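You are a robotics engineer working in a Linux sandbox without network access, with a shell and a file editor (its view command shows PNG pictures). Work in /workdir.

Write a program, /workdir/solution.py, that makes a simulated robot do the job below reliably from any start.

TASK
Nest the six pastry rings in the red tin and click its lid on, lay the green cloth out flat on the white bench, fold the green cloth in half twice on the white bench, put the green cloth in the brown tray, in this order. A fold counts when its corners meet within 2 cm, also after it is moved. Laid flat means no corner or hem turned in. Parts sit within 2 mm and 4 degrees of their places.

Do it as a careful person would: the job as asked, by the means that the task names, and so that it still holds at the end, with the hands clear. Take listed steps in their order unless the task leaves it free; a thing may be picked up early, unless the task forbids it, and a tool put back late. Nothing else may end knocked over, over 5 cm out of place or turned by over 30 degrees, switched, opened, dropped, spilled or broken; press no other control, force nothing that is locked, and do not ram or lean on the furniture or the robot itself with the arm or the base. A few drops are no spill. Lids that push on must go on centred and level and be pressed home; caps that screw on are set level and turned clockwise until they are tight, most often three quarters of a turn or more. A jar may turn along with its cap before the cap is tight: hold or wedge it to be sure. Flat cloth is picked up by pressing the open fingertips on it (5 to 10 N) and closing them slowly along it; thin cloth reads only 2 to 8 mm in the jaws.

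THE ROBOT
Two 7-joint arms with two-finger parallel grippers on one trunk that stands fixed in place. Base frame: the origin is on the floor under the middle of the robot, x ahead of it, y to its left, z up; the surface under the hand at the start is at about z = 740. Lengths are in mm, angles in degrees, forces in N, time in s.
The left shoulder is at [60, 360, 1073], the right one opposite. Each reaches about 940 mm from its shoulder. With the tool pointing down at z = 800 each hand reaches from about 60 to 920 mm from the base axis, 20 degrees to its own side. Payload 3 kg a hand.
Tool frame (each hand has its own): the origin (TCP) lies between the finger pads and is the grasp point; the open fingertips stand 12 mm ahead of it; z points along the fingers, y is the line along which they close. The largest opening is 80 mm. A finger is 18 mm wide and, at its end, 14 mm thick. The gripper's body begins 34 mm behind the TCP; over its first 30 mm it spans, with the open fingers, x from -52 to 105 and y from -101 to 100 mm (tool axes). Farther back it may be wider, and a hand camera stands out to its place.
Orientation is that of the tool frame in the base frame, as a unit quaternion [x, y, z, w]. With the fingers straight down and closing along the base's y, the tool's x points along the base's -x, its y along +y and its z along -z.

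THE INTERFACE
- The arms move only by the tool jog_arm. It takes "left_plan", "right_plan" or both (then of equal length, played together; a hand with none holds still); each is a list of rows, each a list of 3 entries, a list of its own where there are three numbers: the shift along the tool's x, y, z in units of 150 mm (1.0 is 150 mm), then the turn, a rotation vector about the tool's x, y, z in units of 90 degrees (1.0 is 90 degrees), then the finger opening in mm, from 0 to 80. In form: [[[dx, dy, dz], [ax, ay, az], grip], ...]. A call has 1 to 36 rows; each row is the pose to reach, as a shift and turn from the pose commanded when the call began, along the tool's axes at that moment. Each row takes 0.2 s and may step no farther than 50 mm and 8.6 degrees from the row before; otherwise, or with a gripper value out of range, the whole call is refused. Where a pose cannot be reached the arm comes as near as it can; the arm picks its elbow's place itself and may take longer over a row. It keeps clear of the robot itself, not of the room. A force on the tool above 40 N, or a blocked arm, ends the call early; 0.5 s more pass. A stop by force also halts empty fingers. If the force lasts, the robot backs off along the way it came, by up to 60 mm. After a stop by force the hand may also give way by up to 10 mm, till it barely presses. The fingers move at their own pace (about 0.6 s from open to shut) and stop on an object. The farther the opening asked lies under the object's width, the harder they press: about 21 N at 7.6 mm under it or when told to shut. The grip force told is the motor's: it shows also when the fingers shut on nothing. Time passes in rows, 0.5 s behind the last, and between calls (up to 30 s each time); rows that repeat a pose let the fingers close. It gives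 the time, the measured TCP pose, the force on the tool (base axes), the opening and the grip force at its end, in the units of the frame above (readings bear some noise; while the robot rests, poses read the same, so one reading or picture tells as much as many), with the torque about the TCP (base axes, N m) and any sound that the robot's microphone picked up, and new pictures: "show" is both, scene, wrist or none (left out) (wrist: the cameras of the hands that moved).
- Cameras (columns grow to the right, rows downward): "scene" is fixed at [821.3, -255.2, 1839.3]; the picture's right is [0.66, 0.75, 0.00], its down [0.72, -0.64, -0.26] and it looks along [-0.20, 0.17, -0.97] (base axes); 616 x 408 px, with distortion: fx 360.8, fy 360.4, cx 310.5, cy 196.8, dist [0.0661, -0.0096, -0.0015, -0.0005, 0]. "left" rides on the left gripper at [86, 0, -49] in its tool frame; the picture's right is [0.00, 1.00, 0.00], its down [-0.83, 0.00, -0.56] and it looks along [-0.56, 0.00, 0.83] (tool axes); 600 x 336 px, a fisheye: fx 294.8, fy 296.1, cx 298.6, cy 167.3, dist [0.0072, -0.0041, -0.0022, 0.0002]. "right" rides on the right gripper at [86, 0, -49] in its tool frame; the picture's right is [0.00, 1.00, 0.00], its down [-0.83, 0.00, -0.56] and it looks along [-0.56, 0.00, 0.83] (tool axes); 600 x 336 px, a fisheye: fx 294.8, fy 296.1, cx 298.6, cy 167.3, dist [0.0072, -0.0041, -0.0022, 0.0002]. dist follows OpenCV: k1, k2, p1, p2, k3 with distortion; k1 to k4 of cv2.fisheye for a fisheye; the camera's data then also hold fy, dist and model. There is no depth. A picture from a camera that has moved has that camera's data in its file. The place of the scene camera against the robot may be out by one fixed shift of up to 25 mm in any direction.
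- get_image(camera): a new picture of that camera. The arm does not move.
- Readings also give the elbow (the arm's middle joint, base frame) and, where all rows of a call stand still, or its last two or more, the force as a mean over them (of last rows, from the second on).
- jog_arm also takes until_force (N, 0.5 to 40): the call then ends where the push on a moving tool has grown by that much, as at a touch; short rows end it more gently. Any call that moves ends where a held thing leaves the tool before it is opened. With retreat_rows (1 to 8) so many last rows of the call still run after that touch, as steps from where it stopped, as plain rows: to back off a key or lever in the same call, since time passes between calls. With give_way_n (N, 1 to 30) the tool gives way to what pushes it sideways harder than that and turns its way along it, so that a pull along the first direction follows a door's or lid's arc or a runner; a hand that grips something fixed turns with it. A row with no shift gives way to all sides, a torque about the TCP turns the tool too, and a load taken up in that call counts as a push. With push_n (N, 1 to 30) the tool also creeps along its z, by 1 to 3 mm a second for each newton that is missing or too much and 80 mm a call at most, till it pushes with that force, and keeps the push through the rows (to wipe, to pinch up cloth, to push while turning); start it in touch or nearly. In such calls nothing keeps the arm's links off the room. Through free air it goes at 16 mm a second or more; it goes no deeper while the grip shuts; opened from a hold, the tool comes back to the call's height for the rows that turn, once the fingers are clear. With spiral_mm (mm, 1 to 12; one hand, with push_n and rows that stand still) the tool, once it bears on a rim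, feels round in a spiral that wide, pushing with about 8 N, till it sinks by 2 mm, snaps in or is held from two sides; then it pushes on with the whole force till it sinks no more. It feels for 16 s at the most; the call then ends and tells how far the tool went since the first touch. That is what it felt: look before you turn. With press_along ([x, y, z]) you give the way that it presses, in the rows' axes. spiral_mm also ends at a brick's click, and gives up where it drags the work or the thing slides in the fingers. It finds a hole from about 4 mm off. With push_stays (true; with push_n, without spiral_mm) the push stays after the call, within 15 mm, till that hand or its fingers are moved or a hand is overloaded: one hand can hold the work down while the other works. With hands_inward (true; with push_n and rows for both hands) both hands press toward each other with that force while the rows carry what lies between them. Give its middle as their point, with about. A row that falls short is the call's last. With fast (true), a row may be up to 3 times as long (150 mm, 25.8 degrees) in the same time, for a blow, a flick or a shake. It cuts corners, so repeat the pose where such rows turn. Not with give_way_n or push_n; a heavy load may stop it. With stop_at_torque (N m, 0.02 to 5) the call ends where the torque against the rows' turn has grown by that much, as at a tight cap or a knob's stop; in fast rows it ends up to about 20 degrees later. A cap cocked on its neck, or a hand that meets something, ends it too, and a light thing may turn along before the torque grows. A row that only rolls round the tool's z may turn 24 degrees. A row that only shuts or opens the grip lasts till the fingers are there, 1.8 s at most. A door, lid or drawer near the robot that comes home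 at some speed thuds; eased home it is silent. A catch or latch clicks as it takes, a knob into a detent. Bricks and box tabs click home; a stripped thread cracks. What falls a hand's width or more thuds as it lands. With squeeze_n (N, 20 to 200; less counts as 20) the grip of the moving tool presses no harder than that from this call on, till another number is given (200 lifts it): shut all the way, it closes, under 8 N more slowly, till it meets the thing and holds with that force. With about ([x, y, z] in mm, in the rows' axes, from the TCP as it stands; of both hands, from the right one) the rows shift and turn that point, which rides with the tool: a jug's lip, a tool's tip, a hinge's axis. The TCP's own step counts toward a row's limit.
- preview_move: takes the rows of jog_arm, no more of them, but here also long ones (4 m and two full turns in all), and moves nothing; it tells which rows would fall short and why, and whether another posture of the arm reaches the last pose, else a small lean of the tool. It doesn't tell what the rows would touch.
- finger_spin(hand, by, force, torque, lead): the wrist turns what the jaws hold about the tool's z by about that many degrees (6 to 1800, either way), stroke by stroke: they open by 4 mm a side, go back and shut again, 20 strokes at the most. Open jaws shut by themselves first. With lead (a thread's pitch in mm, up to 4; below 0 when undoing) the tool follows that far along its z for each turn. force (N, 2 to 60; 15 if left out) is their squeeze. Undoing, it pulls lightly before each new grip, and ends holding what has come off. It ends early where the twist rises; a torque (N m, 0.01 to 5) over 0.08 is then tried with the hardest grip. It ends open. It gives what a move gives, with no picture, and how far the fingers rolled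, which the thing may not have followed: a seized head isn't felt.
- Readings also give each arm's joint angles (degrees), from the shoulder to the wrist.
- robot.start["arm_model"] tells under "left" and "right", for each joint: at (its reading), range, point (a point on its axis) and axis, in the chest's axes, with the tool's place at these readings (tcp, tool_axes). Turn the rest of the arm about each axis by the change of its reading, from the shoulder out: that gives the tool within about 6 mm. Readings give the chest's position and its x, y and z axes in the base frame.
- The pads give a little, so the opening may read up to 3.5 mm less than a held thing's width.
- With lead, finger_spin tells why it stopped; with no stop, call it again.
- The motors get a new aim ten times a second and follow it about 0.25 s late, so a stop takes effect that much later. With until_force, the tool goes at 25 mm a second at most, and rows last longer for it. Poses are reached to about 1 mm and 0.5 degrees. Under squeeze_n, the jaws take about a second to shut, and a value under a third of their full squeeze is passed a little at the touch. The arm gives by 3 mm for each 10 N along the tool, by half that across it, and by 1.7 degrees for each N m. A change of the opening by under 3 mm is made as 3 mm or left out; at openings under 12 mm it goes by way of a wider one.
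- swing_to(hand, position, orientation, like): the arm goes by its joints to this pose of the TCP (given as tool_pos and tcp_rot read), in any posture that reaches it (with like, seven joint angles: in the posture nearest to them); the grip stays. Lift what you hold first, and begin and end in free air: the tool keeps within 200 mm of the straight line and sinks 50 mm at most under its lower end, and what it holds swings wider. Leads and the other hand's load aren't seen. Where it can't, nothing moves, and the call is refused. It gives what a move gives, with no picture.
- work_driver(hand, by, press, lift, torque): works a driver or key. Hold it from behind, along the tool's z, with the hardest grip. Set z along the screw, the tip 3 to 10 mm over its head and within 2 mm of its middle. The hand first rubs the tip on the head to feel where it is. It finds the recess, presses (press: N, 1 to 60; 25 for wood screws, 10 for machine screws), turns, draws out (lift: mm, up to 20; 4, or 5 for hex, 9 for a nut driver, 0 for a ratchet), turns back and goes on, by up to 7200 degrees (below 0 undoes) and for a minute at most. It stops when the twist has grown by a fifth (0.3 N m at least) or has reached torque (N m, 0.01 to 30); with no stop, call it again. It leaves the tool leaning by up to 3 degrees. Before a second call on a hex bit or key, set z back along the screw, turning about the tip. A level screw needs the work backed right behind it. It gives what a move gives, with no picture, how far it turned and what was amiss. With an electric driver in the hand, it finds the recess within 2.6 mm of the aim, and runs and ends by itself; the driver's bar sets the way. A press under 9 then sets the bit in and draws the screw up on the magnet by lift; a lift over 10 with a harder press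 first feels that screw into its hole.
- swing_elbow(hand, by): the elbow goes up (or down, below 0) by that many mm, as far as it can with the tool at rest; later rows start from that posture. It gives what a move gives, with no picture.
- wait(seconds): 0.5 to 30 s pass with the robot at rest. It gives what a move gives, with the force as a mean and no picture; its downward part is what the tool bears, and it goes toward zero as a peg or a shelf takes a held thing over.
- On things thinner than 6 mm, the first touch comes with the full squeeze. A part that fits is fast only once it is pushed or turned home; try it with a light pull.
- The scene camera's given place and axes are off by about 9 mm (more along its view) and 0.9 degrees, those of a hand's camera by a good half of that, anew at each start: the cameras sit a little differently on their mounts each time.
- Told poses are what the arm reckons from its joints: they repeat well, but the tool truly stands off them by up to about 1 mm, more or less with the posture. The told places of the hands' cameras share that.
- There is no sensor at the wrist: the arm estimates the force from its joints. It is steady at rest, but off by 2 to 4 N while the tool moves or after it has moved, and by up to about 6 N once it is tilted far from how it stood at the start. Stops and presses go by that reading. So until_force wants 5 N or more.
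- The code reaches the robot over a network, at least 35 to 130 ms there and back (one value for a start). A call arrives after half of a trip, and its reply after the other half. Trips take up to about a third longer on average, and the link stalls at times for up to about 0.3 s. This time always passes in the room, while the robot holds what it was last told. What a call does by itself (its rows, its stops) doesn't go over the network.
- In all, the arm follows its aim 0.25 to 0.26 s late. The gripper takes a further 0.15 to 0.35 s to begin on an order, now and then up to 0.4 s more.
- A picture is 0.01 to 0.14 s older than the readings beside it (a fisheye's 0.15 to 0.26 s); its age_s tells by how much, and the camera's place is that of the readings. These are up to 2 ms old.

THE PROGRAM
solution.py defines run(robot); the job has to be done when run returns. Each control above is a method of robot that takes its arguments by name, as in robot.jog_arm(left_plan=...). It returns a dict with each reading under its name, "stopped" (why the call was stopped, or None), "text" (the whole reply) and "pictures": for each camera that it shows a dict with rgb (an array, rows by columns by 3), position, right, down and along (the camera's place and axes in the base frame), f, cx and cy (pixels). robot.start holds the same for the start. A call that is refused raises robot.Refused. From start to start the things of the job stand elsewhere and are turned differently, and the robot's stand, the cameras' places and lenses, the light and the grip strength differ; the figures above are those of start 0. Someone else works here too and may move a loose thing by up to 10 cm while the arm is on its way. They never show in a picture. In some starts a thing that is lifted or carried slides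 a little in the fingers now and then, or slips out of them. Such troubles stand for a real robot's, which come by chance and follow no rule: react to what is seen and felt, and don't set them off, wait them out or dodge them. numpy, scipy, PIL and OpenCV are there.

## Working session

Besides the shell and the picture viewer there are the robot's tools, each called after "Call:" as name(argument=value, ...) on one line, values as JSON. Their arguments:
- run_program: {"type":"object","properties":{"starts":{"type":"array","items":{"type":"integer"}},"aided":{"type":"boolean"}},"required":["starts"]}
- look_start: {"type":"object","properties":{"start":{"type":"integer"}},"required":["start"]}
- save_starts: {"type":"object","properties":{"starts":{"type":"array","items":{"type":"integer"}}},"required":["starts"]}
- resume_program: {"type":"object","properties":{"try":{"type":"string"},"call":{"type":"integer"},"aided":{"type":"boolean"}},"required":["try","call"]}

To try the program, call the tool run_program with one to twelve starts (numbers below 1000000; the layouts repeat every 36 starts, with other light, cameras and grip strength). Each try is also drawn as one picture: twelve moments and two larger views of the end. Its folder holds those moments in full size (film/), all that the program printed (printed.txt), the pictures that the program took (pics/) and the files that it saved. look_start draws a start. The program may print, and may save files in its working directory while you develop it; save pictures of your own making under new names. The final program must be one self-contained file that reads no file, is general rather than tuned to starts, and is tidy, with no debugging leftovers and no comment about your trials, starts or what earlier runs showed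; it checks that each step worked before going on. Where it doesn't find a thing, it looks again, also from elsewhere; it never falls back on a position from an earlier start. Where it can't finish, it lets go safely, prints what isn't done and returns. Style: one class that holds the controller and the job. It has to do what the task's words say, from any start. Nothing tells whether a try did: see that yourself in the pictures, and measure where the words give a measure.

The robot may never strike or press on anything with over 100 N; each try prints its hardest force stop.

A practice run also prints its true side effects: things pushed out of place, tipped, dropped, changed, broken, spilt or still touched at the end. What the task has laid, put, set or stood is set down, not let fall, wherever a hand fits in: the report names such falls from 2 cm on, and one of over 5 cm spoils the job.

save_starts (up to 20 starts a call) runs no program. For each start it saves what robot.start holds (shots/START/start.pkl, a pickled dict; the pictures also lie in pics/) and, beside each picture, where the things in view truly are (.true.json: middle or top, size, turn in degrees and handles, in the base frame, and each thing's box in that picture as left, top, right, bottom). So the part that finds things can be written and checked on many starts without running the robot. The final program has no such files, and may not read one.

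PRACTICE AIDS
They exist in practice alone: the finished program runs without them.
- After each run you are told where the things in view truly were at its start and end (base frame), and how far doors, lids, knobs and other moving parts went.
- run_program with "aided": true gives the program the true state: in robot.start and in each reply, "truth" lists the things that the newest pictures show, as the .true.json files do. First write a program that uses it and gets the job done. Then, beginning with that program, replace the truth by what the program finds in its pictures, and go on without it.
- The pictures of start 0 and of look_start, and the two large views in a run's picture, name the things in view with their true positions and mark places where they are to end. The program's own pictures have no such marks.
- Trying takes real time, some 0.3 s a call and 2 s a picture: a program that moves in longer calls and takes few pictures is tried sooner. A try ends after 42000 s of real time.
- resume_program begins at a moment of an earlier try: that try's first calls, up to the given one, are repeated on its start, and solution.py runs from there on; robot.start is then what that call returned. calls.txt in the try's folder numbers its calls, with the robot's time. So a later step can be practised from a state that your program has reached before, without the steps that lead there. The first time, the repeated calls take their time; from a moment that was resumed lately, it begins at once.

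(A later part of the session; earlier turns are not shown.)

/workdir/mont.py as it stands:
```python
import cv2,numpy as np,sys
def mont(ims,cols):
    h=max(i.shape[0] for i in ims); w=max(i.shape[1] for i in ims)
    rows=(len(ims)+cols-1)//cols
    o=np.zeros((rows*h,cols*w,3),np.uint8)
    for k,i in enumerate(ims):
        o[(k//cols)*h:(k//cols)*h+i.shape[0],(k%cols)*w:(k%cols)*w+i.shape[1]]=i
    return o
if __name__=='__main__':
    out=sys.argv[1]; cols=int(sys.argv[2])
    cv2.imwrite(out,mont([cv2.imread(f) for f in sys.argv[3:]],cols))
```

```bash
cd /workdir && for r in 087 088 089 090; do echo "== $r"; grep -v '!' runs/${r}_start27/log.txt | cut -c1-230; done; tail -12 runs/082_start27/log.txt | cut -c1-260; tail -3 runs/089_start27/calls.txt | cut -c1-200
```

```text
== 087
[774s p2] cloth_outline area 84 (428,-26 a88 b4) (795,-49 a81 b3) (796,183 a91 b4) (440,205 a91 b2)
      mid [614.7  78.2] ax -4 L [367.1 356.9] B [232.5 231. ] rough 6 blunt 4
      own [[795,184,742],[440,207,741],[446,202,748],[789,185,747]] nn 10 all 356 open 0.48 top 765
[793s p2] pinch left [722.2 168.1 756.7 -93.7  -7.6   0.4] Fz 10 gap 3.7 right [722.6 -25.  756.   86.4  -8.2  -0.3] Fz 10 gap 3.3
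[793s p3] gaps 3.7 3.3 [[0,0,1],[-5,3,8],[-290,-4,2],[-304,1,1]] base [446. 201.] all 304 top 768
[796s p4] True gaps 3.7 3.3 [[0,0,1],[-6,3,8],[-160,-1,32],[-172,6,25]] base [445. 201.] all 174 top 808
[798s p6] True gaps 3.7 3.3 [[0,0,1],[-5,4,9],[-104,2,11],[-117,11,16]] base [444. 201.] all 118 top 783
[815s p8] 7 [[0,0,1],[-5,4,10],[-99,-2,10],[-113,10,15]] base [444. 201.] all 114 top 773
[830s p10] iron [[0,0,1],[-2,3,8],[-17,19,29],[-44,13,23]] base [447. 200.] all 51 top 774
[843s p11] iron [[0,0,1],[-1,3,8],[-7,18,14],[-20,21,19]] base [452. 200.] all 34 top 779
[862s p12] iron [[0,0,1],[-1,3,8],[-7,19,12],[-23,18,19]] base [457. 200.] all 34 top 779
[868s p14] pics 13 14
[868s p14] END real 600
== 088
[774s p2] cloth_outline area 84 (428,-26 a88 b4) (795,-49 a81 b3) (796,183 a91 b4) (440,205 a91 b2)
      mid [614.7  78.2] ax -4 L [367.1 356.9] B [232.5 231. ] rough 6 blunt 4
      own [[795,184,742],[440,207,741],[446,202,748],[789,185,747]] nn 10 all 356 open 0.48 top 765
[792s p2] pinch left [719.7 167.5 756.8 -93.6  -8.1   0.3] Fz 10 gap 4.2 right [720.9 -24.8 755.8  86.7  -8.4  -0.5] Fz 10 gap 3.5
[792s p3] gaps 4.2 3.5 [[0,0,1],[-6,4,8],[-289,2,2],[-303,6,1]] base [446. 206.] all 303 top 772
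[796s p4] True gaps 4.2 3.5 [[0,0,1],[-5,4,8],[-175,-1,33],[-181,2,21]] base [422. 206.] all 183 top 813
[798s p6] True gaps 4.2 3.5 [[0,0,1],[-4,5,9],[-97,-1,9],[-108,2,8]] base [415. 207.] all 109 top 787
[802s p8] 7 [[0,0,1],[-3,5,10],[-89,-3,16],[-105,3,9]] base [415. 207.] all 106 top 779
[816s p10] iron [[0,0,1],[-3,3,12],[3,10,13],[-21,6,19]] base [418. 205.] all 29 top 766
[834s p11] iron [[0,0,1],[-1,2,5],[6,7,5],[-21,-7,7]] base [424. 207.] all 30 top 759
[842s p12] pinch left [456.8 162.8 758.5 -93.2 -10.    0. ] Fz 6 gap 0.0 right [450.2  16.  757.9  86.7 -10.1   0.3] Fz 3 gap 0.0
[844s p12] pinch left [459.9 216.  754.2 -93.7  -9.9  -0.2] Fz 0 gap 0.0 right [446.6 -35.8 757.5  86.4 -10.3  -0.2] Fz 8 gap 0.0
[845s p13] hem [[0,0,1],[-2,0,6],[4,3,6],[-19,-8,10]] base [415. 185.] all 25 top 758
[851s p15] pics 14 15
[851s p15] END real 563
== 089
[774s p2] cloth_outline area 84 (428,-26 a88 b4) (795,-49 a81 b3) (796,183 a91 b4) (440,205 a91 b2)
      mid [614.7  78.2] ax -4 L [367.1 356.9] B [232.5 231. ] rough 6 blunt 4
      own [[795,184,742],[440,207,741],[446,202,748],[789,185,747]] nn 10 all 356 open 0.48 top 765
[792s p2] pinch left [719.8 167.3 756.9 -93.4  -8.3   0.2] Fz 10 gap 4.2 right [721.1 -24.3 755.7  86.3  -8.1  -0.4] Fz 11 gap 7.7
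[792s p3] gaps 4.2 7.7 [[0,0,1],[-6,4,8],[-287,2,2],[-301,6,1]] base [448. 206.] all 301 top 772
[795s p4] True gaps 4.2 3.5 [[0,0,1],[-6,3,8],[-171,-3,33],[-182,-1,25]] base [426. 203.] all 184 top 814
[798s p6] True gaps 4.2 3.5 [[0,0,1],[-4,4,9],[-96,1,10],[-109,3,9]] base [421. 206.] all 110 top 787
[802s p8] 7 [[0,0,1],[-4,4,10],[-92,1,13],[-106,5,10]] base [420. 206.] all 106 top 784
[816s p10] iron [[0,0,1],[-2,4,7],[-2,16,27],[-27,7,34]] base [421. 208.] all 43 top 775
[834s p11] iron [[0,0,1],[0,3,5],[8,4,7],[-14,3,11]] base [426. 206.] all 22 top 764
[842s p12] pinch left [458.5 161.5 758.3 -93.6  -9.7   0.1] Fz 4 gap 0.0 right [452.6  15.2 757.8  86.4 -10.    0.1] Fz 4 gap 0.0
[844s p12] pinch left [461.5 215.4 754.1 -93.3 -10.3   0. ] Fz -0 gap 0.0 right [448.5 -36.8 757.   86.5 -10.1  -0. ] Fz 8 gap 0.0
[845s p13] hem [[0,0,1],[0,2,5],[8,3,6],[-12,2,13]] base [420. 189.] all 21 top 762
[852s p15] pics 14 15
[852s p15] END real 520
== 090
[774s p2] cloth_outline area 84 (428,-26 a88 b4) (795,-49 a81 b3) (796,183 a91 b4) (440,205 a91 b2)
      mid [614.7  78.2] ax -4 L [367.1 356.9] B [232.5 231. ] rough 6 blunt 4
      own [[795,184,742],[440,207,741],[446,202,748],[789,185,747]] nn 10 all 356 open 0.48 top 765
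[793s p2] pinch left [516.6 181.  756.5 -93.5  -7.6  -0.1] Fz 9 gap 3.7 right [506.7 -10.9 755.4  86.4  -8.1   0.1] Fz 10 gap 4.0
[793s p3] gaps 3.7 4.0 [[0,0,2],[-6,-1,6],[-287,7,1],[-315,4,1]] base [791. 185.] all 315 top 775
[796s p4] True gaps 3.5 4.0 [[0,0,2],[-6,-2,6],[-164,5,36],[-184,12,21]] base [798. 185.] all 185 top 813
[798s p6] True gaps 3.5 4.0 [[0,0,2],[-5,-1,5],[-95,6,10],[-121,16,15]] base [802. 189.] all 123 top 785
[802s p8] 7 [[0,0,2],[-4,-1,4],[-98,5,15],[-121,19,13]] base [801. 189.] all 123 top 774
[820s p10] iron [[0,0,1],[-3,-1,2],[9,6,6],[-34,32,37]] base [797. 190.] all 59 top 777
[838s p11] iron [[0,0,1],[-3,-1,2],[9,3,5],[1,15,17]] base [794. 190.] all 22 top 771
[845s p12] pinch left [756.5 151.  759.5 -93.8 -10.3   0.3] Fz 3 gap 0.0 right [760.8   2.3 757.4  86.2 -10.1   0.3] Fz 4 gap 0.0
[847s p12] pinch left [760.1 202.7 754.7 -93.9 -10.3  -0.1] Fz 4 gap 0.0 right [757.6 -50.7 756.7  86.4 -10.3  -0.1] Fz 8 gap 0.0
[849s p13] hem [[0,0,1],[-4,-2,2],[9,-1,4],[4,12,15]] base [803. 164.] all 20 top 762
[855s p15] pics 14 15
[855s p15] END real 501
[738s p8]   carry [ 600.  -105.   973.     0.   295.5] gaps 2.4 1.8 own [[793,179,743],[443,203,741],[429,-86,955],[771,-98,979]] nn 351 all 505 open 0.63 top 979
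   corner p9 right [444.8 200.3] moved [16.5 40.3] true-seen [-1.8  2.7] z741 a93
[744s p10]   at [ 766.6  157.2  790.6 -135.2    0.     0.3] [468.1 157.4 789.3 -44.9   0.2  -0.3] gaps 2.4 1.8 own [[793,180,743],[443,202,741],[449,181,765],[781,181,792]] nn 50 all 351 open 0.47 top 792
   corner p11 left [793.6 180.7] moved [  5.3 -19.7] true-seen [-0.6 -0.7] z743 a97
   corner p12 right [444.2 199.3] moved [-0.6 -1. ] true-seen [-1.2  2.7] z741 a93
[746s p13]   at [ 763.2  154.1  764.7 -137.8    0.1   -0.1] [466.4 170.1 765.2 -48.1   0.1  -0. ] gaps 2.4 1.8 own [[793,179,743],[443,203,741],[448,195,744],[779,177,767]] nn 28 all 351 open 0.47 top 767
[747s p14]   at [ 763.1  154.2  762.3 -138.2    0.    -0.1] [466.3 169.4 762.2 -48.1   0.1  -0. ] gaps 2.4 1.8 own [[793,180,743],[443,203,741],[448,196,743],[779,177,764]] nn 25 all 351 open 0.47 top 765
[772s p15] cloth_outline area 84 (431,-20 a91 b6) (792,-48 a84 b2) (796,182 a94 b3) (440,206 a89 b4)
      mid [614.9  80. ] ax -4 L [362.8 356.3] B [230.7 226.5] rough 6 blunt 4
      own [[795,184,742],[440,207,741],[446,202,748],[789,185,747]] nn 10 all 356 open 0.48 top 765
[772s p15] own [[795,184,742],[440,207,741],[446,202,748],[789,185,747]] nn 10 all 356 open 0.48 top 765
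[772s p15] END real 330
468 849.2 s get_image
469 851.6 s jog_arm
470 851.8 s get_image
```

```bash
cd /workdir && cat mm.py sl.py mv.py; ls dev/src_075; sed -n '/def lay(/,/def smooth/p' dev/src_075/60_cloth.py; ls runs | tail -50 | tr '\n' ' '
```

```text
import sys,glob,cv2,pickle,numpy as np
from mont import mont
# mm.py RUN cols scale start:N ... : cropped maps with truth corners numbered
sys.path.insert(0,'dev')
ims=[]; sc=float(sys.argv[3])
for it in sys.argv[4:]:
    st,ns=it.split(':')
    for n in ns.split(','):
        d=glob.glob(f'runs/{sys.argv[1]}_start{st}')[0]
        im=cv2.imread(f'{d}/m{int(n):03d}.jpg')[45:320,75:440]
        im=np.clip(im*1.35,0,255).astype(np.uint8)
        im=cv2.resize(im,None,fx=sc,fy=sc,interpolation=cv2.INTER_AREA if sc<1 else cv2.INTER_CUBIC); cv2.putText(im,f'{st}:{n}',(3,14),0,.5,(0,255,255),1); ims.append(im)
cv2.imwrite('view/a.png',mont(ims,int(sys.argv[2])))
import sys,re,glob
# sl.py RUN [from to] : compact spread log
for d in sorted(glob.glob(f'runs/{sys.argv[1]}*')):
    t0,t1=(int(sys.argv[2]),int(sys.argv[3])) if len(sys.argv)>2 else (0,9999)
    print('==',d); L=open(d+'/log.txt').read().split('\n'); out=[]; t=0; last=''
    for i,l in enumerate(L):
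        m=re.match(r'\[(\d+)s p(\d+)\] (.*)',l)
        if not m: continue
        t=int(m[1]); b=m[3]
        if not t0<=t<=t1: continue
        if b.startswith('cloth_outline area'): last=f"p{m[2]} a{b.split()[2]}"
        elif b.startswith('choose_edge'): out.append(f"\n{t} {last} "+('none' if 'none' in b else re.sub(r'\.\d','',b[12:]).replace('  ',' ')))
        elif b.startswith('pinch'): out.append('g'+'/'.join(re.findall(r'gap ([\d.]+)',b)))
        elif b.startswith('stretch') and 'FAILED' not in b: out.append('S'+b.split()[1])
        elif b.startswith('trail') and 'FAILED' not in b: out.append('t'+b.split()[1][0])
        elif 'FAILED' in b: out.append('<'+b.replace('FAILED ','')[:50]+'>')
        elif b.startswith('MARK'): out.append('\n'+b[:150])
        elif b.startswith('  !'): out.append('!'+re.sub(r'.*?(\d+ N|out of reach|heard.{0,12}|fell short|blocked|left the).*',r'\1',b)[:40])
    print(' '.join(out))
import sys,glob,cv2,pickle,numpy as np
from mont import mont
# mv.py RUN cols items : N = picture, mN = map
d=sorted(glob.glob(f'runs/{sys.argv[1]}*'))[-1]; ims=[]
for n in sys.argv[3:]:
    dd=d
    if ':' in n: dd,n=n.split(':'); dd=sorted(glob.glob(f'runs/*{dd}'))[-1]
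    if n[0]=='m': im=cv2.imread(f'{dd}/m{int(n[1:]):03d}.jpg')[30:340,20:520]
    else:
        f=glob.glob(f'{dd}/p{int(n):03d}_*.pkl')[0]; im=np.ascontiguousarray(pickle.load(open(f,'rb'))[0]['rgb'][...,::-1])
        im=cv2.resize(im[10:345,120:560],(407,310)) if 'scene' in f else cv2.resize(im,(500,280),interpolation=cv2.INTER_AREA)
    im=np.ascontiguousarray(im); cv2.putText(im,n,(3,14),0,.5,(0,255,255),1); ims.append(im)
cv2.imwrite('view/a.png',mont(ims,int(sys.argv[2])))
10_head.py
20_cloth_vision.py
30_control.py
40_rings.py
50_room.py
60_cloth.py
70_fold.py
    def lay(self, end, way, hang, run_up=95.0, floor=BENCH_Z):
        """Lays down what hangs this far from both hands, which go forward (1) or back (-1) to the end."""
        def before(distance, height, pitch=0.0):
            x, y = np.array(end[:2]) - way * distance * direction(end.line - 90)
            return end._replace(x=x, y=y, z=floor + height, pitch=pitch)

        self.carry_cloth(before(hang + run_up, hang + 45), speed=180, dwell=4)
        self.carry_cloth(before(hang + run_up, hang + run_up / 4), before(hang - 55, hang - 42),
                         before(30, 45, end.pitch), before(0, TIP + 10, end.pitch), speed=120, dwell=1)
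        self.cloth = np.array(before(hang / 2, 0)[:2])

    def smooth_corners(self, under=0.0, stroke=14.0):
057_start27 058_start27 059_start27 060_start27 061_start27 062_start27 063_start27 064_start27 065_start27 066_start27 067_start27 068_start27 069_start27 070_start27 071_start27 072_start27 073_start1 073_start10 073_start13 073_start15 073_start3 073_start34 074_start10 075_start10 076_start36 076_start37 076_start39 076_start43 076_start44 076_start45 076_start46 076_start49 076_start51 076_start65 076_start68 076_start70 077_start27 078_start27 079_start27 080_start27 081_start27 082_start27 083_start27 084_start27 085_start27 086_start27 087_start27 088_start27 089_start27 090_start27 
```

```bash
cd /workdir && python3 sl.py 076 | cut -c1-210 | head -150
```

```text
== runs/076_start36
!heard: snap 
388 p60 a43 none g3.1 tr g2.7 tl g2.9 S559 
514 p63 a76 [477 355] [677 -41] way 1 flaw 30 g1.6 g7.5 S430 
581 p68 a56 none g3.2 tl g4.2 tr g6.6 S560 
708 p71 a79 [676 92. ] [ 498. -253] way 1 flaw 45 g8.1 g2.6 S325 
778 p76 a158 [523 361] [ 504 -129] way -1 flaw 15 g2.3 g2.6 S432 
MARK flat own [[455,290,743],[796,292,741],[818,-185,748],[475,-188,749]] nn 343 all 598 open 0.95 top 754 g6.1/6.2 
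MARK fold1 [[0,0,756],[-19,337,742],[-30,334,741],[-10,-20,738]] nn 29 all 357 top 762 g4.2/10.5 g3.9/10.4 g4.0/10.3 
MARK fold2 [[0,0,755],[-47,-42,746],[-51,-20,748],[-14,-15,743]] nn 24 all 64 top 770
== runs/076_start37
!heard: snap 
324 p49 a38 none g7.3 tl tl g2.1 tr g2.5 S561 
466 p53 a81 [694 172] [ 485 -236] way 1 flaw 26 g2.2 g2.9 S403 
534 p59 a163 [459 313] [ 465 -173] way -1 flaw 14 g2.9 g6.0 S432 
596 p62 a156 [422 313] [ 427 -172] way -1 flaw 15 g3.1 g0.0 g6.8 S431 
667 p65 a141 [756 252] [ 671 -143] way 1 flaw 37 g2.2 g7.3 S354 
737 p68 a137 [794 261] [ 809. -146] way 1 flaw 28 g2.4 g7.8 S361 
811 p72 a141 [446 264] [ 473 -140] way -1 flaw 11 g3.4 g2.5 S338 
871 p75 a145 [413 235] [ 429 -143] way -1 flaw 17 g2.4 g2.7 S319 
933 p78 a131 [761 233] [ 715 -174] way 1 flaw 13 g5.1 g2.2 S399
== runs/076_start39
!heard: snap 
349 p50 a50 none g3.0 tr g6.3 tl g2.4 S431 tr g2.7 S543 
516 p54 a72 [423 303] [630. -64] way 1 flaw 31 g2.1 g0.0 g2.1 S397 
600 p60 a152 [439 219] [ 497 -189] way -1 flaw 34 g2.4 g2.1 S365 
661 p63 a153 [412 236] [ 434 -206] way -1 flaw 25 g2.4 g3.0 S380 
724 p66 a151 [759 243] [ 712 -171] way 1 flaw 46 g2.4 g3.0 S358 
799 p69 a152 [780 236. ] [ 774 -198] way 1 flaw 35 g2.4 !left the g12.3 S373 
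880 p73 a151 [432. 203.] [ 516 -236] way -1 flaw 33 g2.4 g2.7 S386 
941 p76 a149 [407 255] [ 405 -227] way -1 flaw 12 g2.7 g1.8 S413
== runs/076_start43
!heard: snap 
326 p52 a39 none g5.1 tr g4.2 tl g2.9 S560 
449 p55 a85 [466 334] [627. -30.] way 1 flaw 47 g0.0 g6.7 g0.0 g2.2 S329 
548 p61 a60 none g2.9 tl g3.5 tr g2.9 S560 
680 p64 a80 [451 328] [618 -25] way 1 flaw 34 g6.4 g2.6 S341 
756 p70 a127 [435 171] [ 518 -188] way -1 flaw 42 g5.4 g4.8 S315 
824 p73 a138 [423 209] [ 437 -176] way -1 flaw 41 g2.6 !left the g7.4 S336 
903 p76 a129 [764 184. ] [ 677 -208] way 1 flaw 12 g2.6 g3.5 S335 
968 p80 a136 [795 220] [ 776 -187] way 1 flaw 16 g2.6 g6.1 S352
== runs/076_start44
!heard: snap 
312 p50 a43 none g2.4 tr g6.2 tl g3.6 S464 tr g2.4 S559 !40 N 
489 p54 a85 [428 300] [627 -58] way 1 flaw 66 g3.6 g2.4 S367 
558 p60 a139 [457 214] [ 489 -195] way -1 flaw 30 g2.6 g2.9 S342 
614 p63 a146 [417 224] [ 422 -194] way -1 flaw 32 g2.6 g2.4 S357 
678 p66 a141 [759 209] [ 711 -207. ] way 1 flaw 33 g2.4 g6.0 S355 
756 p70 a143 [787 231] [ 783 -180] way 1 flaw 28 g2.2 g3.4 S350 
839 p74 a140 [434 208] [ 509. -184] way -1 flaw 18 g2.6 g2.9 S336 
911 p77 a149 [763 188] [ 727 -224] way 1 flaw 18 g0.0 g2.4 g7.4 S346
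== runs/076_start45
!40 N !heard: snap 
605 p85 a37 none g3.6 tr g2.4 tl g2.4 S527 
726 p88 a82 [630 177] [ 442 -244] way 1 flaw 18 g1.9 g2.4 S404 
804 p94 a167 [458. 332.] [ 429 -159] way -1 flaw 8 g2.2 g2.6 S432 
856 p97 a165 [421 291] [ 423 -188] way -1 flaw 11 g2.2 g2.4 S432 
916 p100 a168 [733 295] [ 768 -184. ] way 1 flaw 13 g1.9 g2.4 S430 
MARK flat own [[442,305,741],[787,301,755],[803,-182,741],[453,-185,743]] nn 350 all 606 open 0.98 top 755 g6.0/2.2
== runs/076_start46
!heard: snap 
321 p48 a39 none g4.6 tr g1.9 tl g1.9 S559 
441 p51 a87 [449 312] [663. -63] way 1 flaw 65 g2.2 g3.5 S393 
516 p57 a157 [783 256] [ 796 -232] way 1 flaw 12 g2.4 g2.4 S432 
581 p61 a164 [443 267] [ 470 -225] way -1 flaw 8 g1.9 g2.7 S432 
646 p65 a166 [405 250] [ 417 -229] way -1 flaw 12 g0.0 g3.0 !47 N g8.1 !61 N g52.9 S406 
757 p68 a150 [733 237] [ 708 -196] way 1 flaw 17 g0.0 g2.7 g6.2 S374 
846 p72 a144 [803 254] [ 781 -187] way 1 flaw 31 g6.5 g2.7 S378 
916 p76 a144 [442 223] [ 512 -180] way -1 flaw 43 g2.4 g0.0 g7.0 S351
== runs/076_start49
!heard: snap 
322 p48 a35 none g10.8 tl g4.0 tr g2.4 S559 
450 p51 a76 [624 57] [ 436. -278] way 1 flaw 44 g1.6 !74 N g2.8 S349 
541 p57 a137 [492 274] [ 467. -163] way -1 flaw 34 g2.4 g2.4 S382 
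611 p60 a155 [427. 270] [ 413 -205] way -1 flaw 8 g2.4 g2.4 S431 
678 p63 a165 [738 211] [ 739 -236] way 1 flaw 42 g8.4 g0.0 g7.2 S378 
769 p67 a158 [484 305] [ 447 -180] way -1 flaw 6 g2.8 g0.0 g3.2 S412 
848 p70 a160 [419 260] [ 401 -217] way -1 flaw 11 g2.4 g2.0 S432 
911 p73 a163 [752 207] [ 748 -225] way 1 flaw 32 g2.4 g7.2 S377 
982 p77 a163 [789 231] [ 798 -191] way 1 flaw 13 g3.2 g8.4 !left the <stretch the cloth slipped> <lay_by_edge the cloth slipped> tr g2.4 S545
== runs/076_start51
!heard: snap 
365 p54 a43 none g8.3 tr g2.6 tl g4.5 S489 
508 p57 a76 [643 146] [ 456. -270] way 1 flaw 20 g2.6 g9.0 S431 
584 p63 a105 [785 265] [ 786 -218] way 1 flaw 38 g2.6 g6.1 S432 
650 p69 a118 [452 167] [ 604 -239] way -1 flaw 10 g2.6 g0.0 g3.2 S366 
740 p73 a160 [417 238] [ 416 -210] way -1 flaw 10 g2.6 g2.2 S429 
796 p77 a168 [729 247] [ 754 -231] way 1 flaw 12 g2.6 g0.0 g2.6 S431 
878 p81 a143 [558. 296] [ 472 -182] way -1 flaw 10 g2.2 g0.0 g7.7 S432 
954 p85 a154 [379 238] [ 419 -231] way -1 flaw 9 g2.6 !46 N g2.2 S408
== runs/076_start65
<the tin is not found>
== runs/076_start68
!left the !heard: snap 
300 p50 a44 none g3.8 tr g3.5 tl g3.1 S558 
419 p53 a82 [649. 133] [ 458 -302] way 1 flaw 44 g2.4 g2.8 S431 
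486 p59 a159 [436 264] [ 488 -229] way -1 flaw 9 g5.9 !46 N g35.0 S432 
MARK flat own [[406,250,743],[757,257,741],[766,-234,744],[419,-227,753]] nn 351 all 603 open 0.97 top 753 g2.4/2.4 <fold_first a corner of the cloth is not where it s> 
MARK failed a corner of the cloth is not where it should be 
606 p74 a86 none g3.1 tl g2.8 tr g5.6 S542 
726 p77 a81 [648 120] [ 456 -288] way 1 flaw 24 g2.1 g4.5 S412 
805 p83 a104 [791 254] [ 778 -209] way 1 flaw 28 g2.4 g3.8 S407 
867 p89 a139 [443 255] [456 -99] way -1 flaw 31 g2.8 g3.1 S294 
924 p92 a136 [421 206] [ 391 -140] way -1 flaw 15 g8.4 g2.8 S284 
979 p96 a131 [751 187] [ 761 -208] way 1 flaw 12 g7.7 g0.0 g8.4 S321
== runs/076_start70
!out of reach !heard: snap 
399 p57 a38 none g2.7 tr g3.5 tl g7.8 S457 tr g3.9 S444 tl g7.0 S444 tr g3.1 S507 
642 p63 a66 none g2.7 tl g7.0 !left the <trail the cloth slipped> <lay_by_diagonal the cloth slipped> 
705 p65 a51 none g8.6 tl tl g4.7 tr g2.7 S560 
838 p69 a86 none g2.3 tr g0.0 g4.3 tl g3.1 S480 
976 p74 a66 [498 310] [693 -93] way 1 flaw 28 g2.3 g5.5 S431
```

```bash
cd /workdir && python3 mm.py 076 6 0.8 36:63,68 37:53,59 39:54,60 43:55,61 44:54,60 45:88,94 46:51,57 49:51,57 51:57,63 68:53,59 68:77,83 36:71,76
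```

```text
(no output)
```

View /workdir/view/a.png

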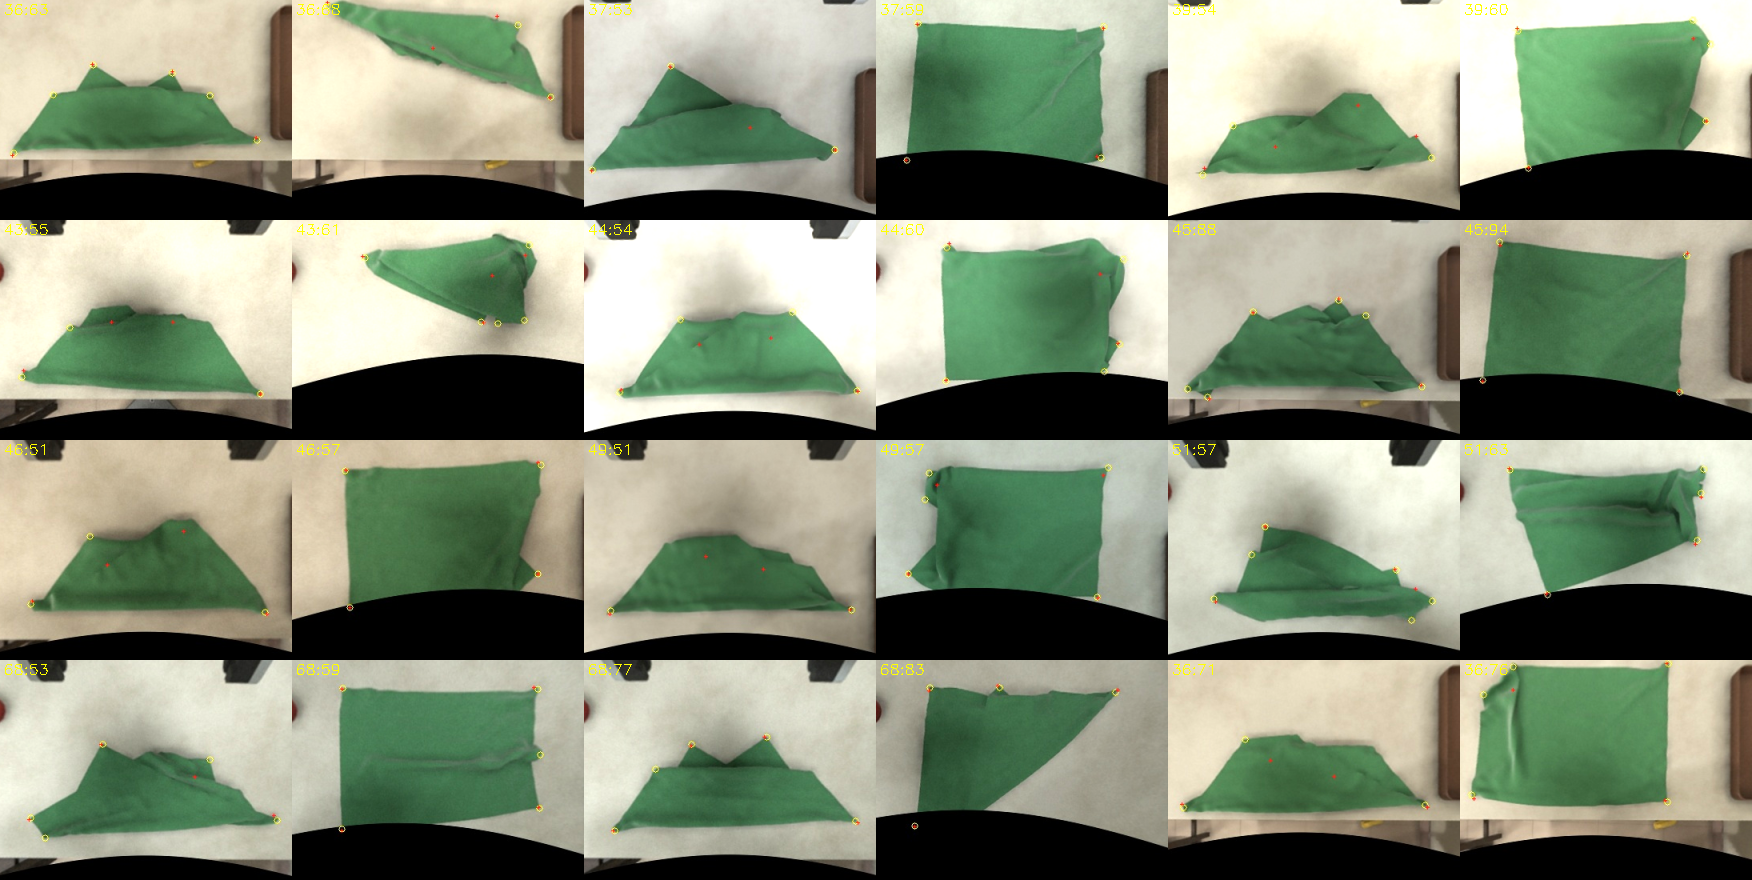

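```bash
cd /workdir && python3 sl.py 073 | cut -c1-150 | grep -v '^MARK' | head -90
```

```text
== runs/073_start1
<the tin is not found>
== runs/073_start10
!heard: snap 
289 p46 a39 none g4.2 tr g2.4 tl g1.9 S599 
403 p49 a100 [419 288] [706 -78] way 1 flaw 13 over 56 g2.6/2.4 S435 
457 p55 a167 [447 271] [ 435 -219] way -1 flaw 10 over 8 g2.4/2.4 S436 
574 p67 a92 [668 311] [467 -75. ] way -1 flaw 27 over 154 g2.4/3.2 S490 
630 p72 a79 [711 111] [ 417 -245] way 1 flaw 22 over 46 g2.4/2.6 S418 
682 p78 a160 [789. 252] [ 771 -222] way 1 flaw 48 over 5 g2.4/2.6 S421 
746 p82 a165 [787 257] [ 779 -220] way 1 flaw 33 over 1 g2.2/2.6 S431 
797 p86 a167 [785. 261.] [ 781 -220] way 1 flaw 22 over 1 g2.6/2.6 S431 g2.6 tr g2.9 tl g2.6 S552 
975 p93 a92 none g7.8 !left the <trail the cloth slipped> <lay_by_diagonal the cloth slipped> 
1018 p96 a92 [707 133] [ 426 -202] way 1 flaw 18 over 68 g2.4/7.5 S403 
1087 p102 a157 [791 244] [ 783 -216] way 1 flaw 22 over 13 g5.1/3.6 S409 
1154 p106 a157 [786 250] [ 780. -212] way 1 flaw 24 over 18 g2.4/3.1 S419 
1203 p110 a154 [788 257] [ 784 -221] way 1 flaw 21 over 13 g2.0/2.9 S433 
1255 p114 a159 [791 260] [ 782 -225] way 1 flaw 30 over 17 g2.0/9.2 S456 g2.6 tl g2.7 tr g7.1 S474 tl g1.7 S538 tr g0.0 <lay_by_diagonal a pinch misse
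1493 p123 a45 none g6.5 tr tr g7.1 !left the <trail the cloth slipped> <lay_by_diagonal the cloth slipped>
== runs/073_start13
!heard: snap 
298 p45 a36 none g6.5 tr tr g6.7 tl g2.1 S504 tr g0.0 <lay_by_diagonal a pinch missed the cloth> 
448 p50 a41 none g9.2 tr tr g3.1 tl g6.9 S444 tr g2.5 S509 tl g3.1 S600 
662 p56 a90 [659 78] [ 455 -317] way 1 flaw 22 over 94 g1.9/2.7 !left the <stretch the cloth slipped> <lay_by_edge the cloth slipped> 
710 p61 a32 none g3.4 tr g2.1 tl g2.3 S591 
818 p65 a80 none g2.7 tr g2.5 tl g3.8 S570 
943 p68 a85 [408 277] [ 657 -133] way 1 flaw 33 over 104 g3.4/0.0 <lay_by_edge a pinch missed the cloth> 
991 p73 a84 [402 274] [ 656 -131] way 1 flaw 37 over 105 !50 N g14.3/13.7 g3.4/1.7 S436 
1048 p79 a143 [479 247] [ 460 -241. ] way -1 flaw 20 over 28 g0.0/2.5 <lay_by_edge a pinch missed the cloth> 
1085 p83 a140 [769 258] [ 736 -217] way 1 flaw 55 over 18 g3.1/2.7 S425 
1140 p87 a151 [473 241] [ 469 -249] way -1 flaw 24 over 9 g1.9/2.3 S438 g2.1 tr g2.5 tl g2.5 S589 
1310 p94 a94 [424. 294] [ 664 -110] way 1 flaw 37 over 102 g2.9/2.1 S441 
1372 p100 a149 [466. 235] [ 475 -260] way -1 flaw 14 over 17 g2.1/2.5 S441 
1422 p103 a154 [739 280] [ 736 -217] way 1 flaw 15 over 22 g2.5/6.5 S446 
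1483 p107 a165 [780 271] [ 784 -229] way 1 flaw 16 over 4 g2.7/2.9 S446
== runs/073_start15
!heard: snap 
324 p50 a42 none g7.4 tr tr g7.8 tl g8.6 S502 tr g3.5 S511 tl g3.1 S524 <lay_by_diagonal the cloth is tangled> 
524 p56 a33 none g7.4 tl tl g4.3 tr g2.3 S571 
662 p60 a83 [459 288] [ 659 -108] way 1 flaw 28 over 81 !40 N g30.0/28.1 g8.6/0.0 <lay_by_edge a pinch missed the cloth> 
702 p65 a85 [454 282] [ 664 -100] way 1 flaw 32 over 80 g3.1/2.3 S407 
751 p71 a136 [774 241] [ 756 -197] way 1 flaw 35 over 11 g3.5/5.5 S397 
811 p75 a140 [776 249] [ 799 -216] way 1 flaw 36 over 4 g3.5/2.7 S417 
872 p79 a142 [772. 259] [ 785 -218] way 1 flaw 24 over 2 g3.5/2.7 S427 g2.3 tr g2.3 tl g3.5 S446 tr g0.0 <lay_by_diagonal a pinch missed the cloth> 
1056 p87 a38 none g3.9 tr tr g4.7 tl g3.9 S445 tr g0.0 <lay_by_diagonal a pinch missed the cloth> 
1211 p92 a33 none g5.5 tr g2.7 tl g2.7 S591 
1316 p95 a82 none !left the g7.0 g1.6 tr tr g2.3 tl tl g2.0 S512 tr g2.0 S527 tl g2.0 S567
== runs/073_start3
!heard: snap 
330 p52 a51 none g7.3 tr g3.6 tl g2.6 S579 
450 p55 a93 none g5.0 tr g3.3 tl g5.0 S588 
559 p60 a71 none !40 N g37.3 !40 N g22.4 !40 N g22.1 g3.3 tl g3.3 tr g2.6 S571 
685 p63 a83 none !left the g8.2 g3.3 tl !40 N g37.6 !40 N g19.8 g3.3 tr g6.9 S530 tl !40 N g30.7 g4.0 S531 tr g6.6 S536 <lay_by_diagonal the cloth is 
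895 p70 a32 none g0.0 <take_anywhere a pinch missed the cloth> 
928 p71 a33 none g0.0 <take_anywhere a pinch missed the cloth> 
963 p72 a33 none g2.0 tr tr g5.9 tl g2.0 S440 tr g3.0 S601 
1144 p77 a95 [446 354] [670 -53. ] way 1 flaw 36 over 90 !66 N g3.0/2.6 g3.0/2.6 S421 
1207 p83 a160 [446 241] [ 446 -252] way -1 flaw 12 over 18 g2.0/2.3 S439 
1259 p87 a168 [423 261] [ 425 -228] way -1 flaw 10 over 2 g2.3/2.3 S437 
1361 p99 a93 none g3.0 tl g3.3 tr g5.0 S589 
1484 p102 a91 [645 120] [ 449 -295. ] way 1 flaw 65 over 94 !59 N g15.5/15.2 g2.3/3.6 S412
== runs/073_start34
!out of reach !heard: snap 
347 p51 a38 none g7.4 tr g7.0 tl g2.7 S599 
467 p54 a97 [747. 124] [ 479 -262] way 1 flaw 23 over 87 g2.3/3.1 S428 
528 p60 a159 [498 290] [ 511 -203] way -1 flaw 10 over 19 g2.3/7.4 !left the <stretch the cloth slipped> <lay_by_edge the cloth slipped> 
572 p63 a50 none g5.1 tr g7.8 tl g3.1 S585 
679 p66 a78 none g9.4 tl g4.7 tr g3.1 S597 
789 p69 a85 none g3.5 tl g3.1 tr g3.1 S597 
899 p72 a91 none g0.0 <take_anywhere a pinch missed the cloth> 
933 p73 a93 none g2.3 tr tr g11.7 tl tl g5.9 S379 tr g2.3 S454 tl g3.1 S516 <lay_by_diagonal the cloth is tangled> 
1152 p80 a38 none g4.3 tr tr g7.4 tl g5.1 S516 tr g6.6 <stretch the cloth slipped> <lay_by_diagonal the cloth slipped> 
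1302 p85 a38 none g6.2 tr g2.7 tl g2.7 S592 
1412 p88 a92 none g6.2 tr tr g5.5 tl g4.7 S586
```

```bash
cd /workdir && python3 mm.py 073 6 0.8 10:49,55,72,78,82,86 10:96,102 13:56,65,68,79 13:94,100 15:60,71,95 3:55,60,63,77,83,99,102 34:54,60,66,69,72,88
```

```text
(no output)
```

View /workdir/view/a.png

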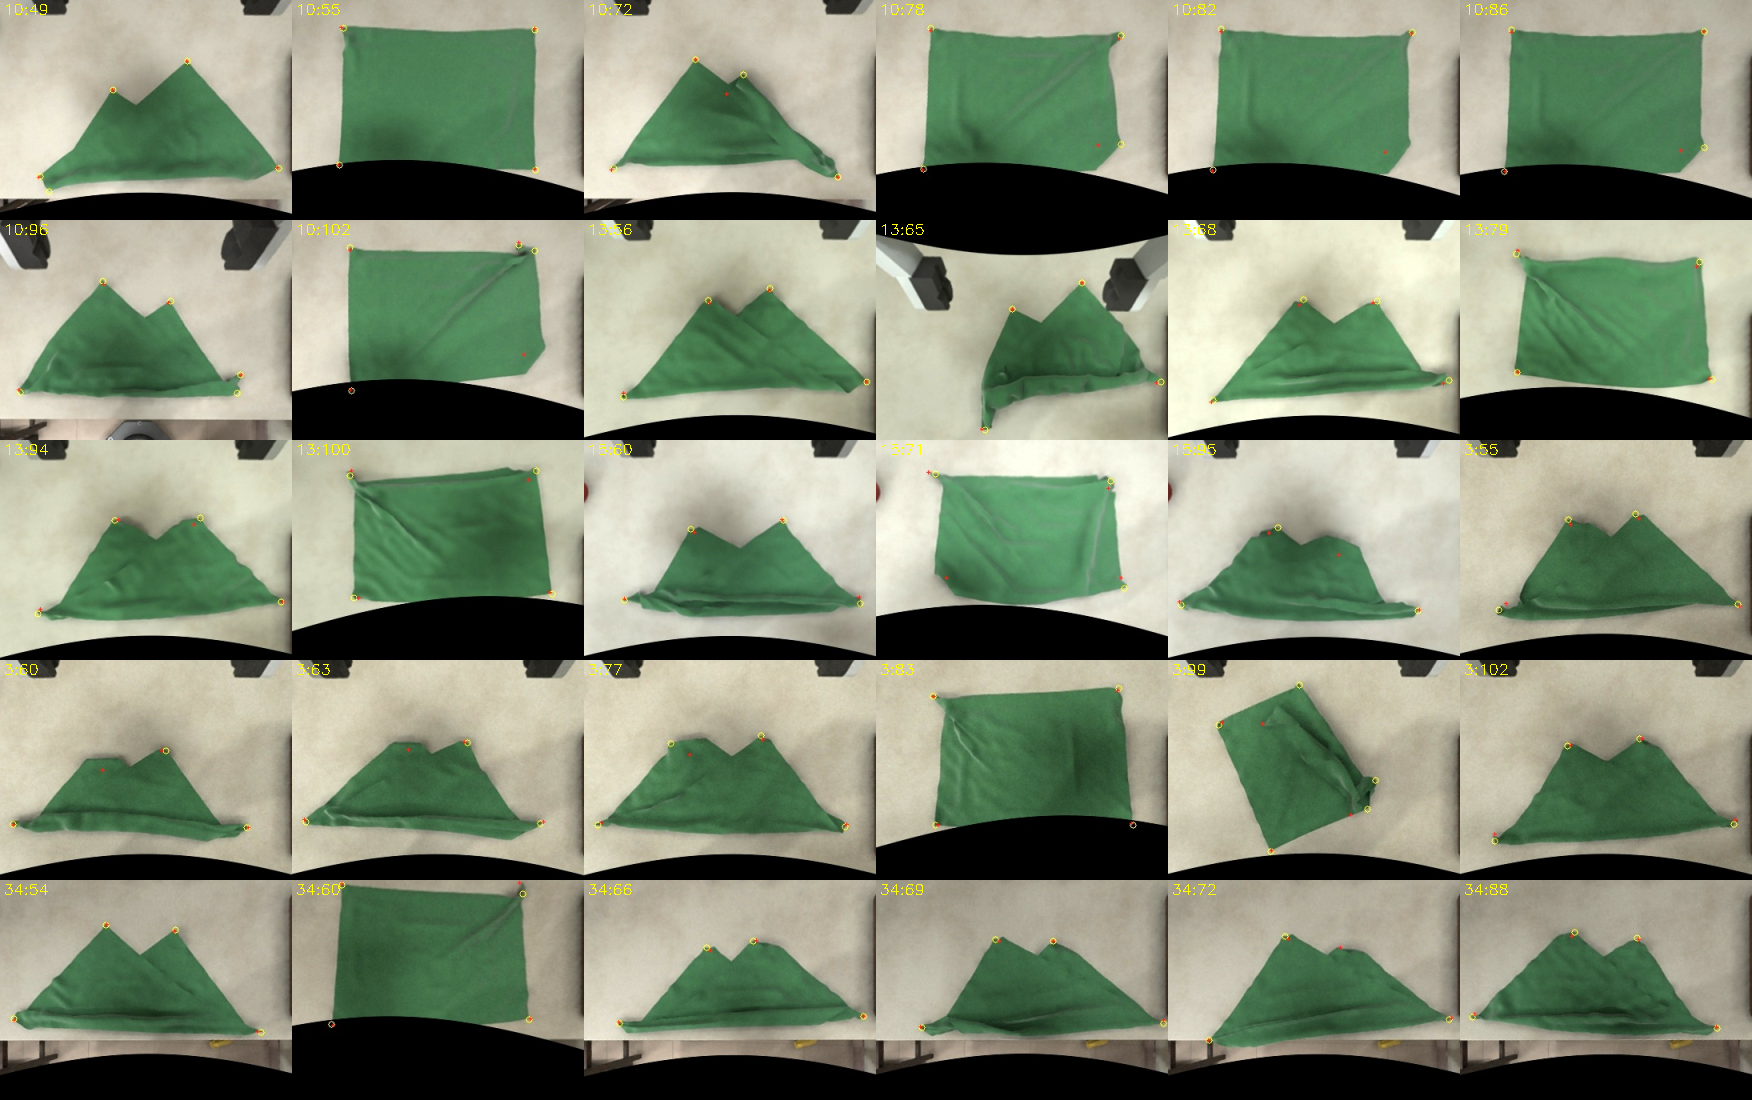

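```bash
cd /workdir && grep -h -B1 -A1 -E '!.* [0-9]+ N' runs/076_start{49,46,68,51}/log.txt runs/073_start3/log.txt | cut -c1-260 | head -50; cat runs/076_start65/log.txt | cut -c1-200
```

```text
[470s p55] pinch left [ 591.8   55.   755.2 -176.9    0.3    0. ] Fz 8 gap 1.6
[479s p55]   ! stopped in row 10 (right hand): the force on the tool passed its limit at 74 N (the readings are from after the stop); the commanded pose is now the measured one
[479s p55] pinch right [ 441.1 -245.3  752.7   80.3   -0.1   -0.1] Fz 2 gap 2.8
--
[685s p67] pinch right [ 448.6 -200.3  753.9   43.    -0.3    0.2] Fz 6 gap 3.0
[694s p67]   ! stopped in row 9 (left hand): the force on the tool passed its limit at 47 N (the readings are from after the stop); the commanded pose is now the measured one
[694s p67] pinch left [432.2 227.6 754.3 -41.    0.1  -0.3] Fz 2 gap 8.1
[717s p67]   ! stopped in row 5 (left hand): the force on the tool passed its limit at 61 N (the readings are from after the stop); the commanded pose is now the measured one
[717s p67] pinch left [437.7 222.  753.5 -41.4   0.3  -0.7] Fz 3 gap 52.9
--
[508s p61] pinch right [ 509.  -201.1  753.7   54.3   -0.4   -0.3] Fz 8 gap 5.9
[515s p61]   ! stopped in row 5 (left hand): the force on the tool passed its limit at 46 N (the readings are from after the stop); the commanded pose is now the measured one
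[515s p61] pinch left [461.9 241.2 754.1 -42.5   0.    0. ] Fz 3 gap 35.0
--
[969s p87] pinch left [409.1 220.2 754.3 -31.5  -0.2   0.2] Fz 2 gap 2.6
[972s p87]   ! stopped in row 4 (left hand): the force on the tool passed its limit at 46 N (the readings are from after the stop); the commanded pose is now the measured one
[983s p87] pinch right [ 448.7 -200.1  754.1   46.2   -0.4   -0. ] Fz 2 gap 2.2
--
[559s p60] choose_edge none
[572s p60]   ! stopped in row 5 (left hand): the force on the tool passed its limit at 40 N (the readings are from after the stop); the commanded pose is now the measured one
[572s p60] pinch left [446.2 323.4 752.2 -95.6   0.    0. ] Fz -1 gap 37.3
[574s p60]   ! stopped in row 6 (left hand): the force on the tool passed its limit at 40 N (the readings are from after the stop); the commanded pose is now the measured one
[574s p60] pinch left [446.1 323.7 752.2 -95.6   0.    0. ] Fz -0 gap 22.4
[576s p60]   ! stopped in row 5 (left hand): the force on the tool passed its limit at 40 N (the readings are from after the stop); the commanded pose is now the measured one
[576s p60] pinch left [446.9 323.6 752.2 -95.5   0.    0. ] Fz -1 gap 22.1
--
      own [[590,459,918],[590,317,742],[481,-61,755],[692,112,741]] nn 273 all 556 open 0.35 top 934
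[735s p66]   ! stopped in row 5 (right hand): the force on the tool passed its limit at 40 N (the readings are from after the stop); the commanded pose is now the measured one
[735s p66] pinch right [475.4 -19.2 752.4  88.8   0.    0. ] Fz 1 gap 37.6
[737s p66]   ! stopped in row 6 (right hand): the force on the tool passed its limit at 40 N (the readings are from after the stop); the commanded pose is now the measured one
[737s p66] pinch right [475.9 -18.5 752.4  88.8   0.    0. ] Fz 1 gap 19.8
--
      own [[592,479,892],[568,372,752],[609,-22,741],[635,193,741]] nn 217 all 524 open 0.21 top 944
[814s p68]   ! stopped in row 6 (right hand): the force on the tool passed its limit at 40 N (the readings are from after the stop); the commanded pose is now the measured one
[814s p68] pinch right [594.7  18.3 752.5 102.6   0.    0. ] Fz -0 gap 30.7
--
[1144s p79] choose_edge [446.4 354.3] [670.2 -53. ] way 1.0 flaw 36 over 90
[1168s p81]   ! stopped in row 10 (left hand): the force on the tool passed its limit at 66 N (the readings are from after the stop); the commanded pose is now the measured one
[1168s p81] pinch left [456.  320.9 752.4 -73.8   0.    0. ] Fz -1 gap 3.0 right [637.5 -56.  754.3 186.9   0.1   0.1] Fz -0 gap 2.6
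--
[1484s p104] choose_edge [645.9 120.9] [ 449.5 -295. ] way 1.0 flaw 65 over 94
[1503s p106]   ! stopped in row 8 (right hand): the force on the tool passed its limit at 59 N (the readings are from after the stop); the commanded pose is now the measured one
[1503s p106] pinch left [ 617.   105.6  754.1 -154.3    0.     0. ] Fz 1 gap 15.5 right [ 453.4 -261.1  752.4   81.4   -0.1    0.1] Fz -1 gap 15.2
[31s p9] FAILED the tin is not found
[31s p9] END real 39
```

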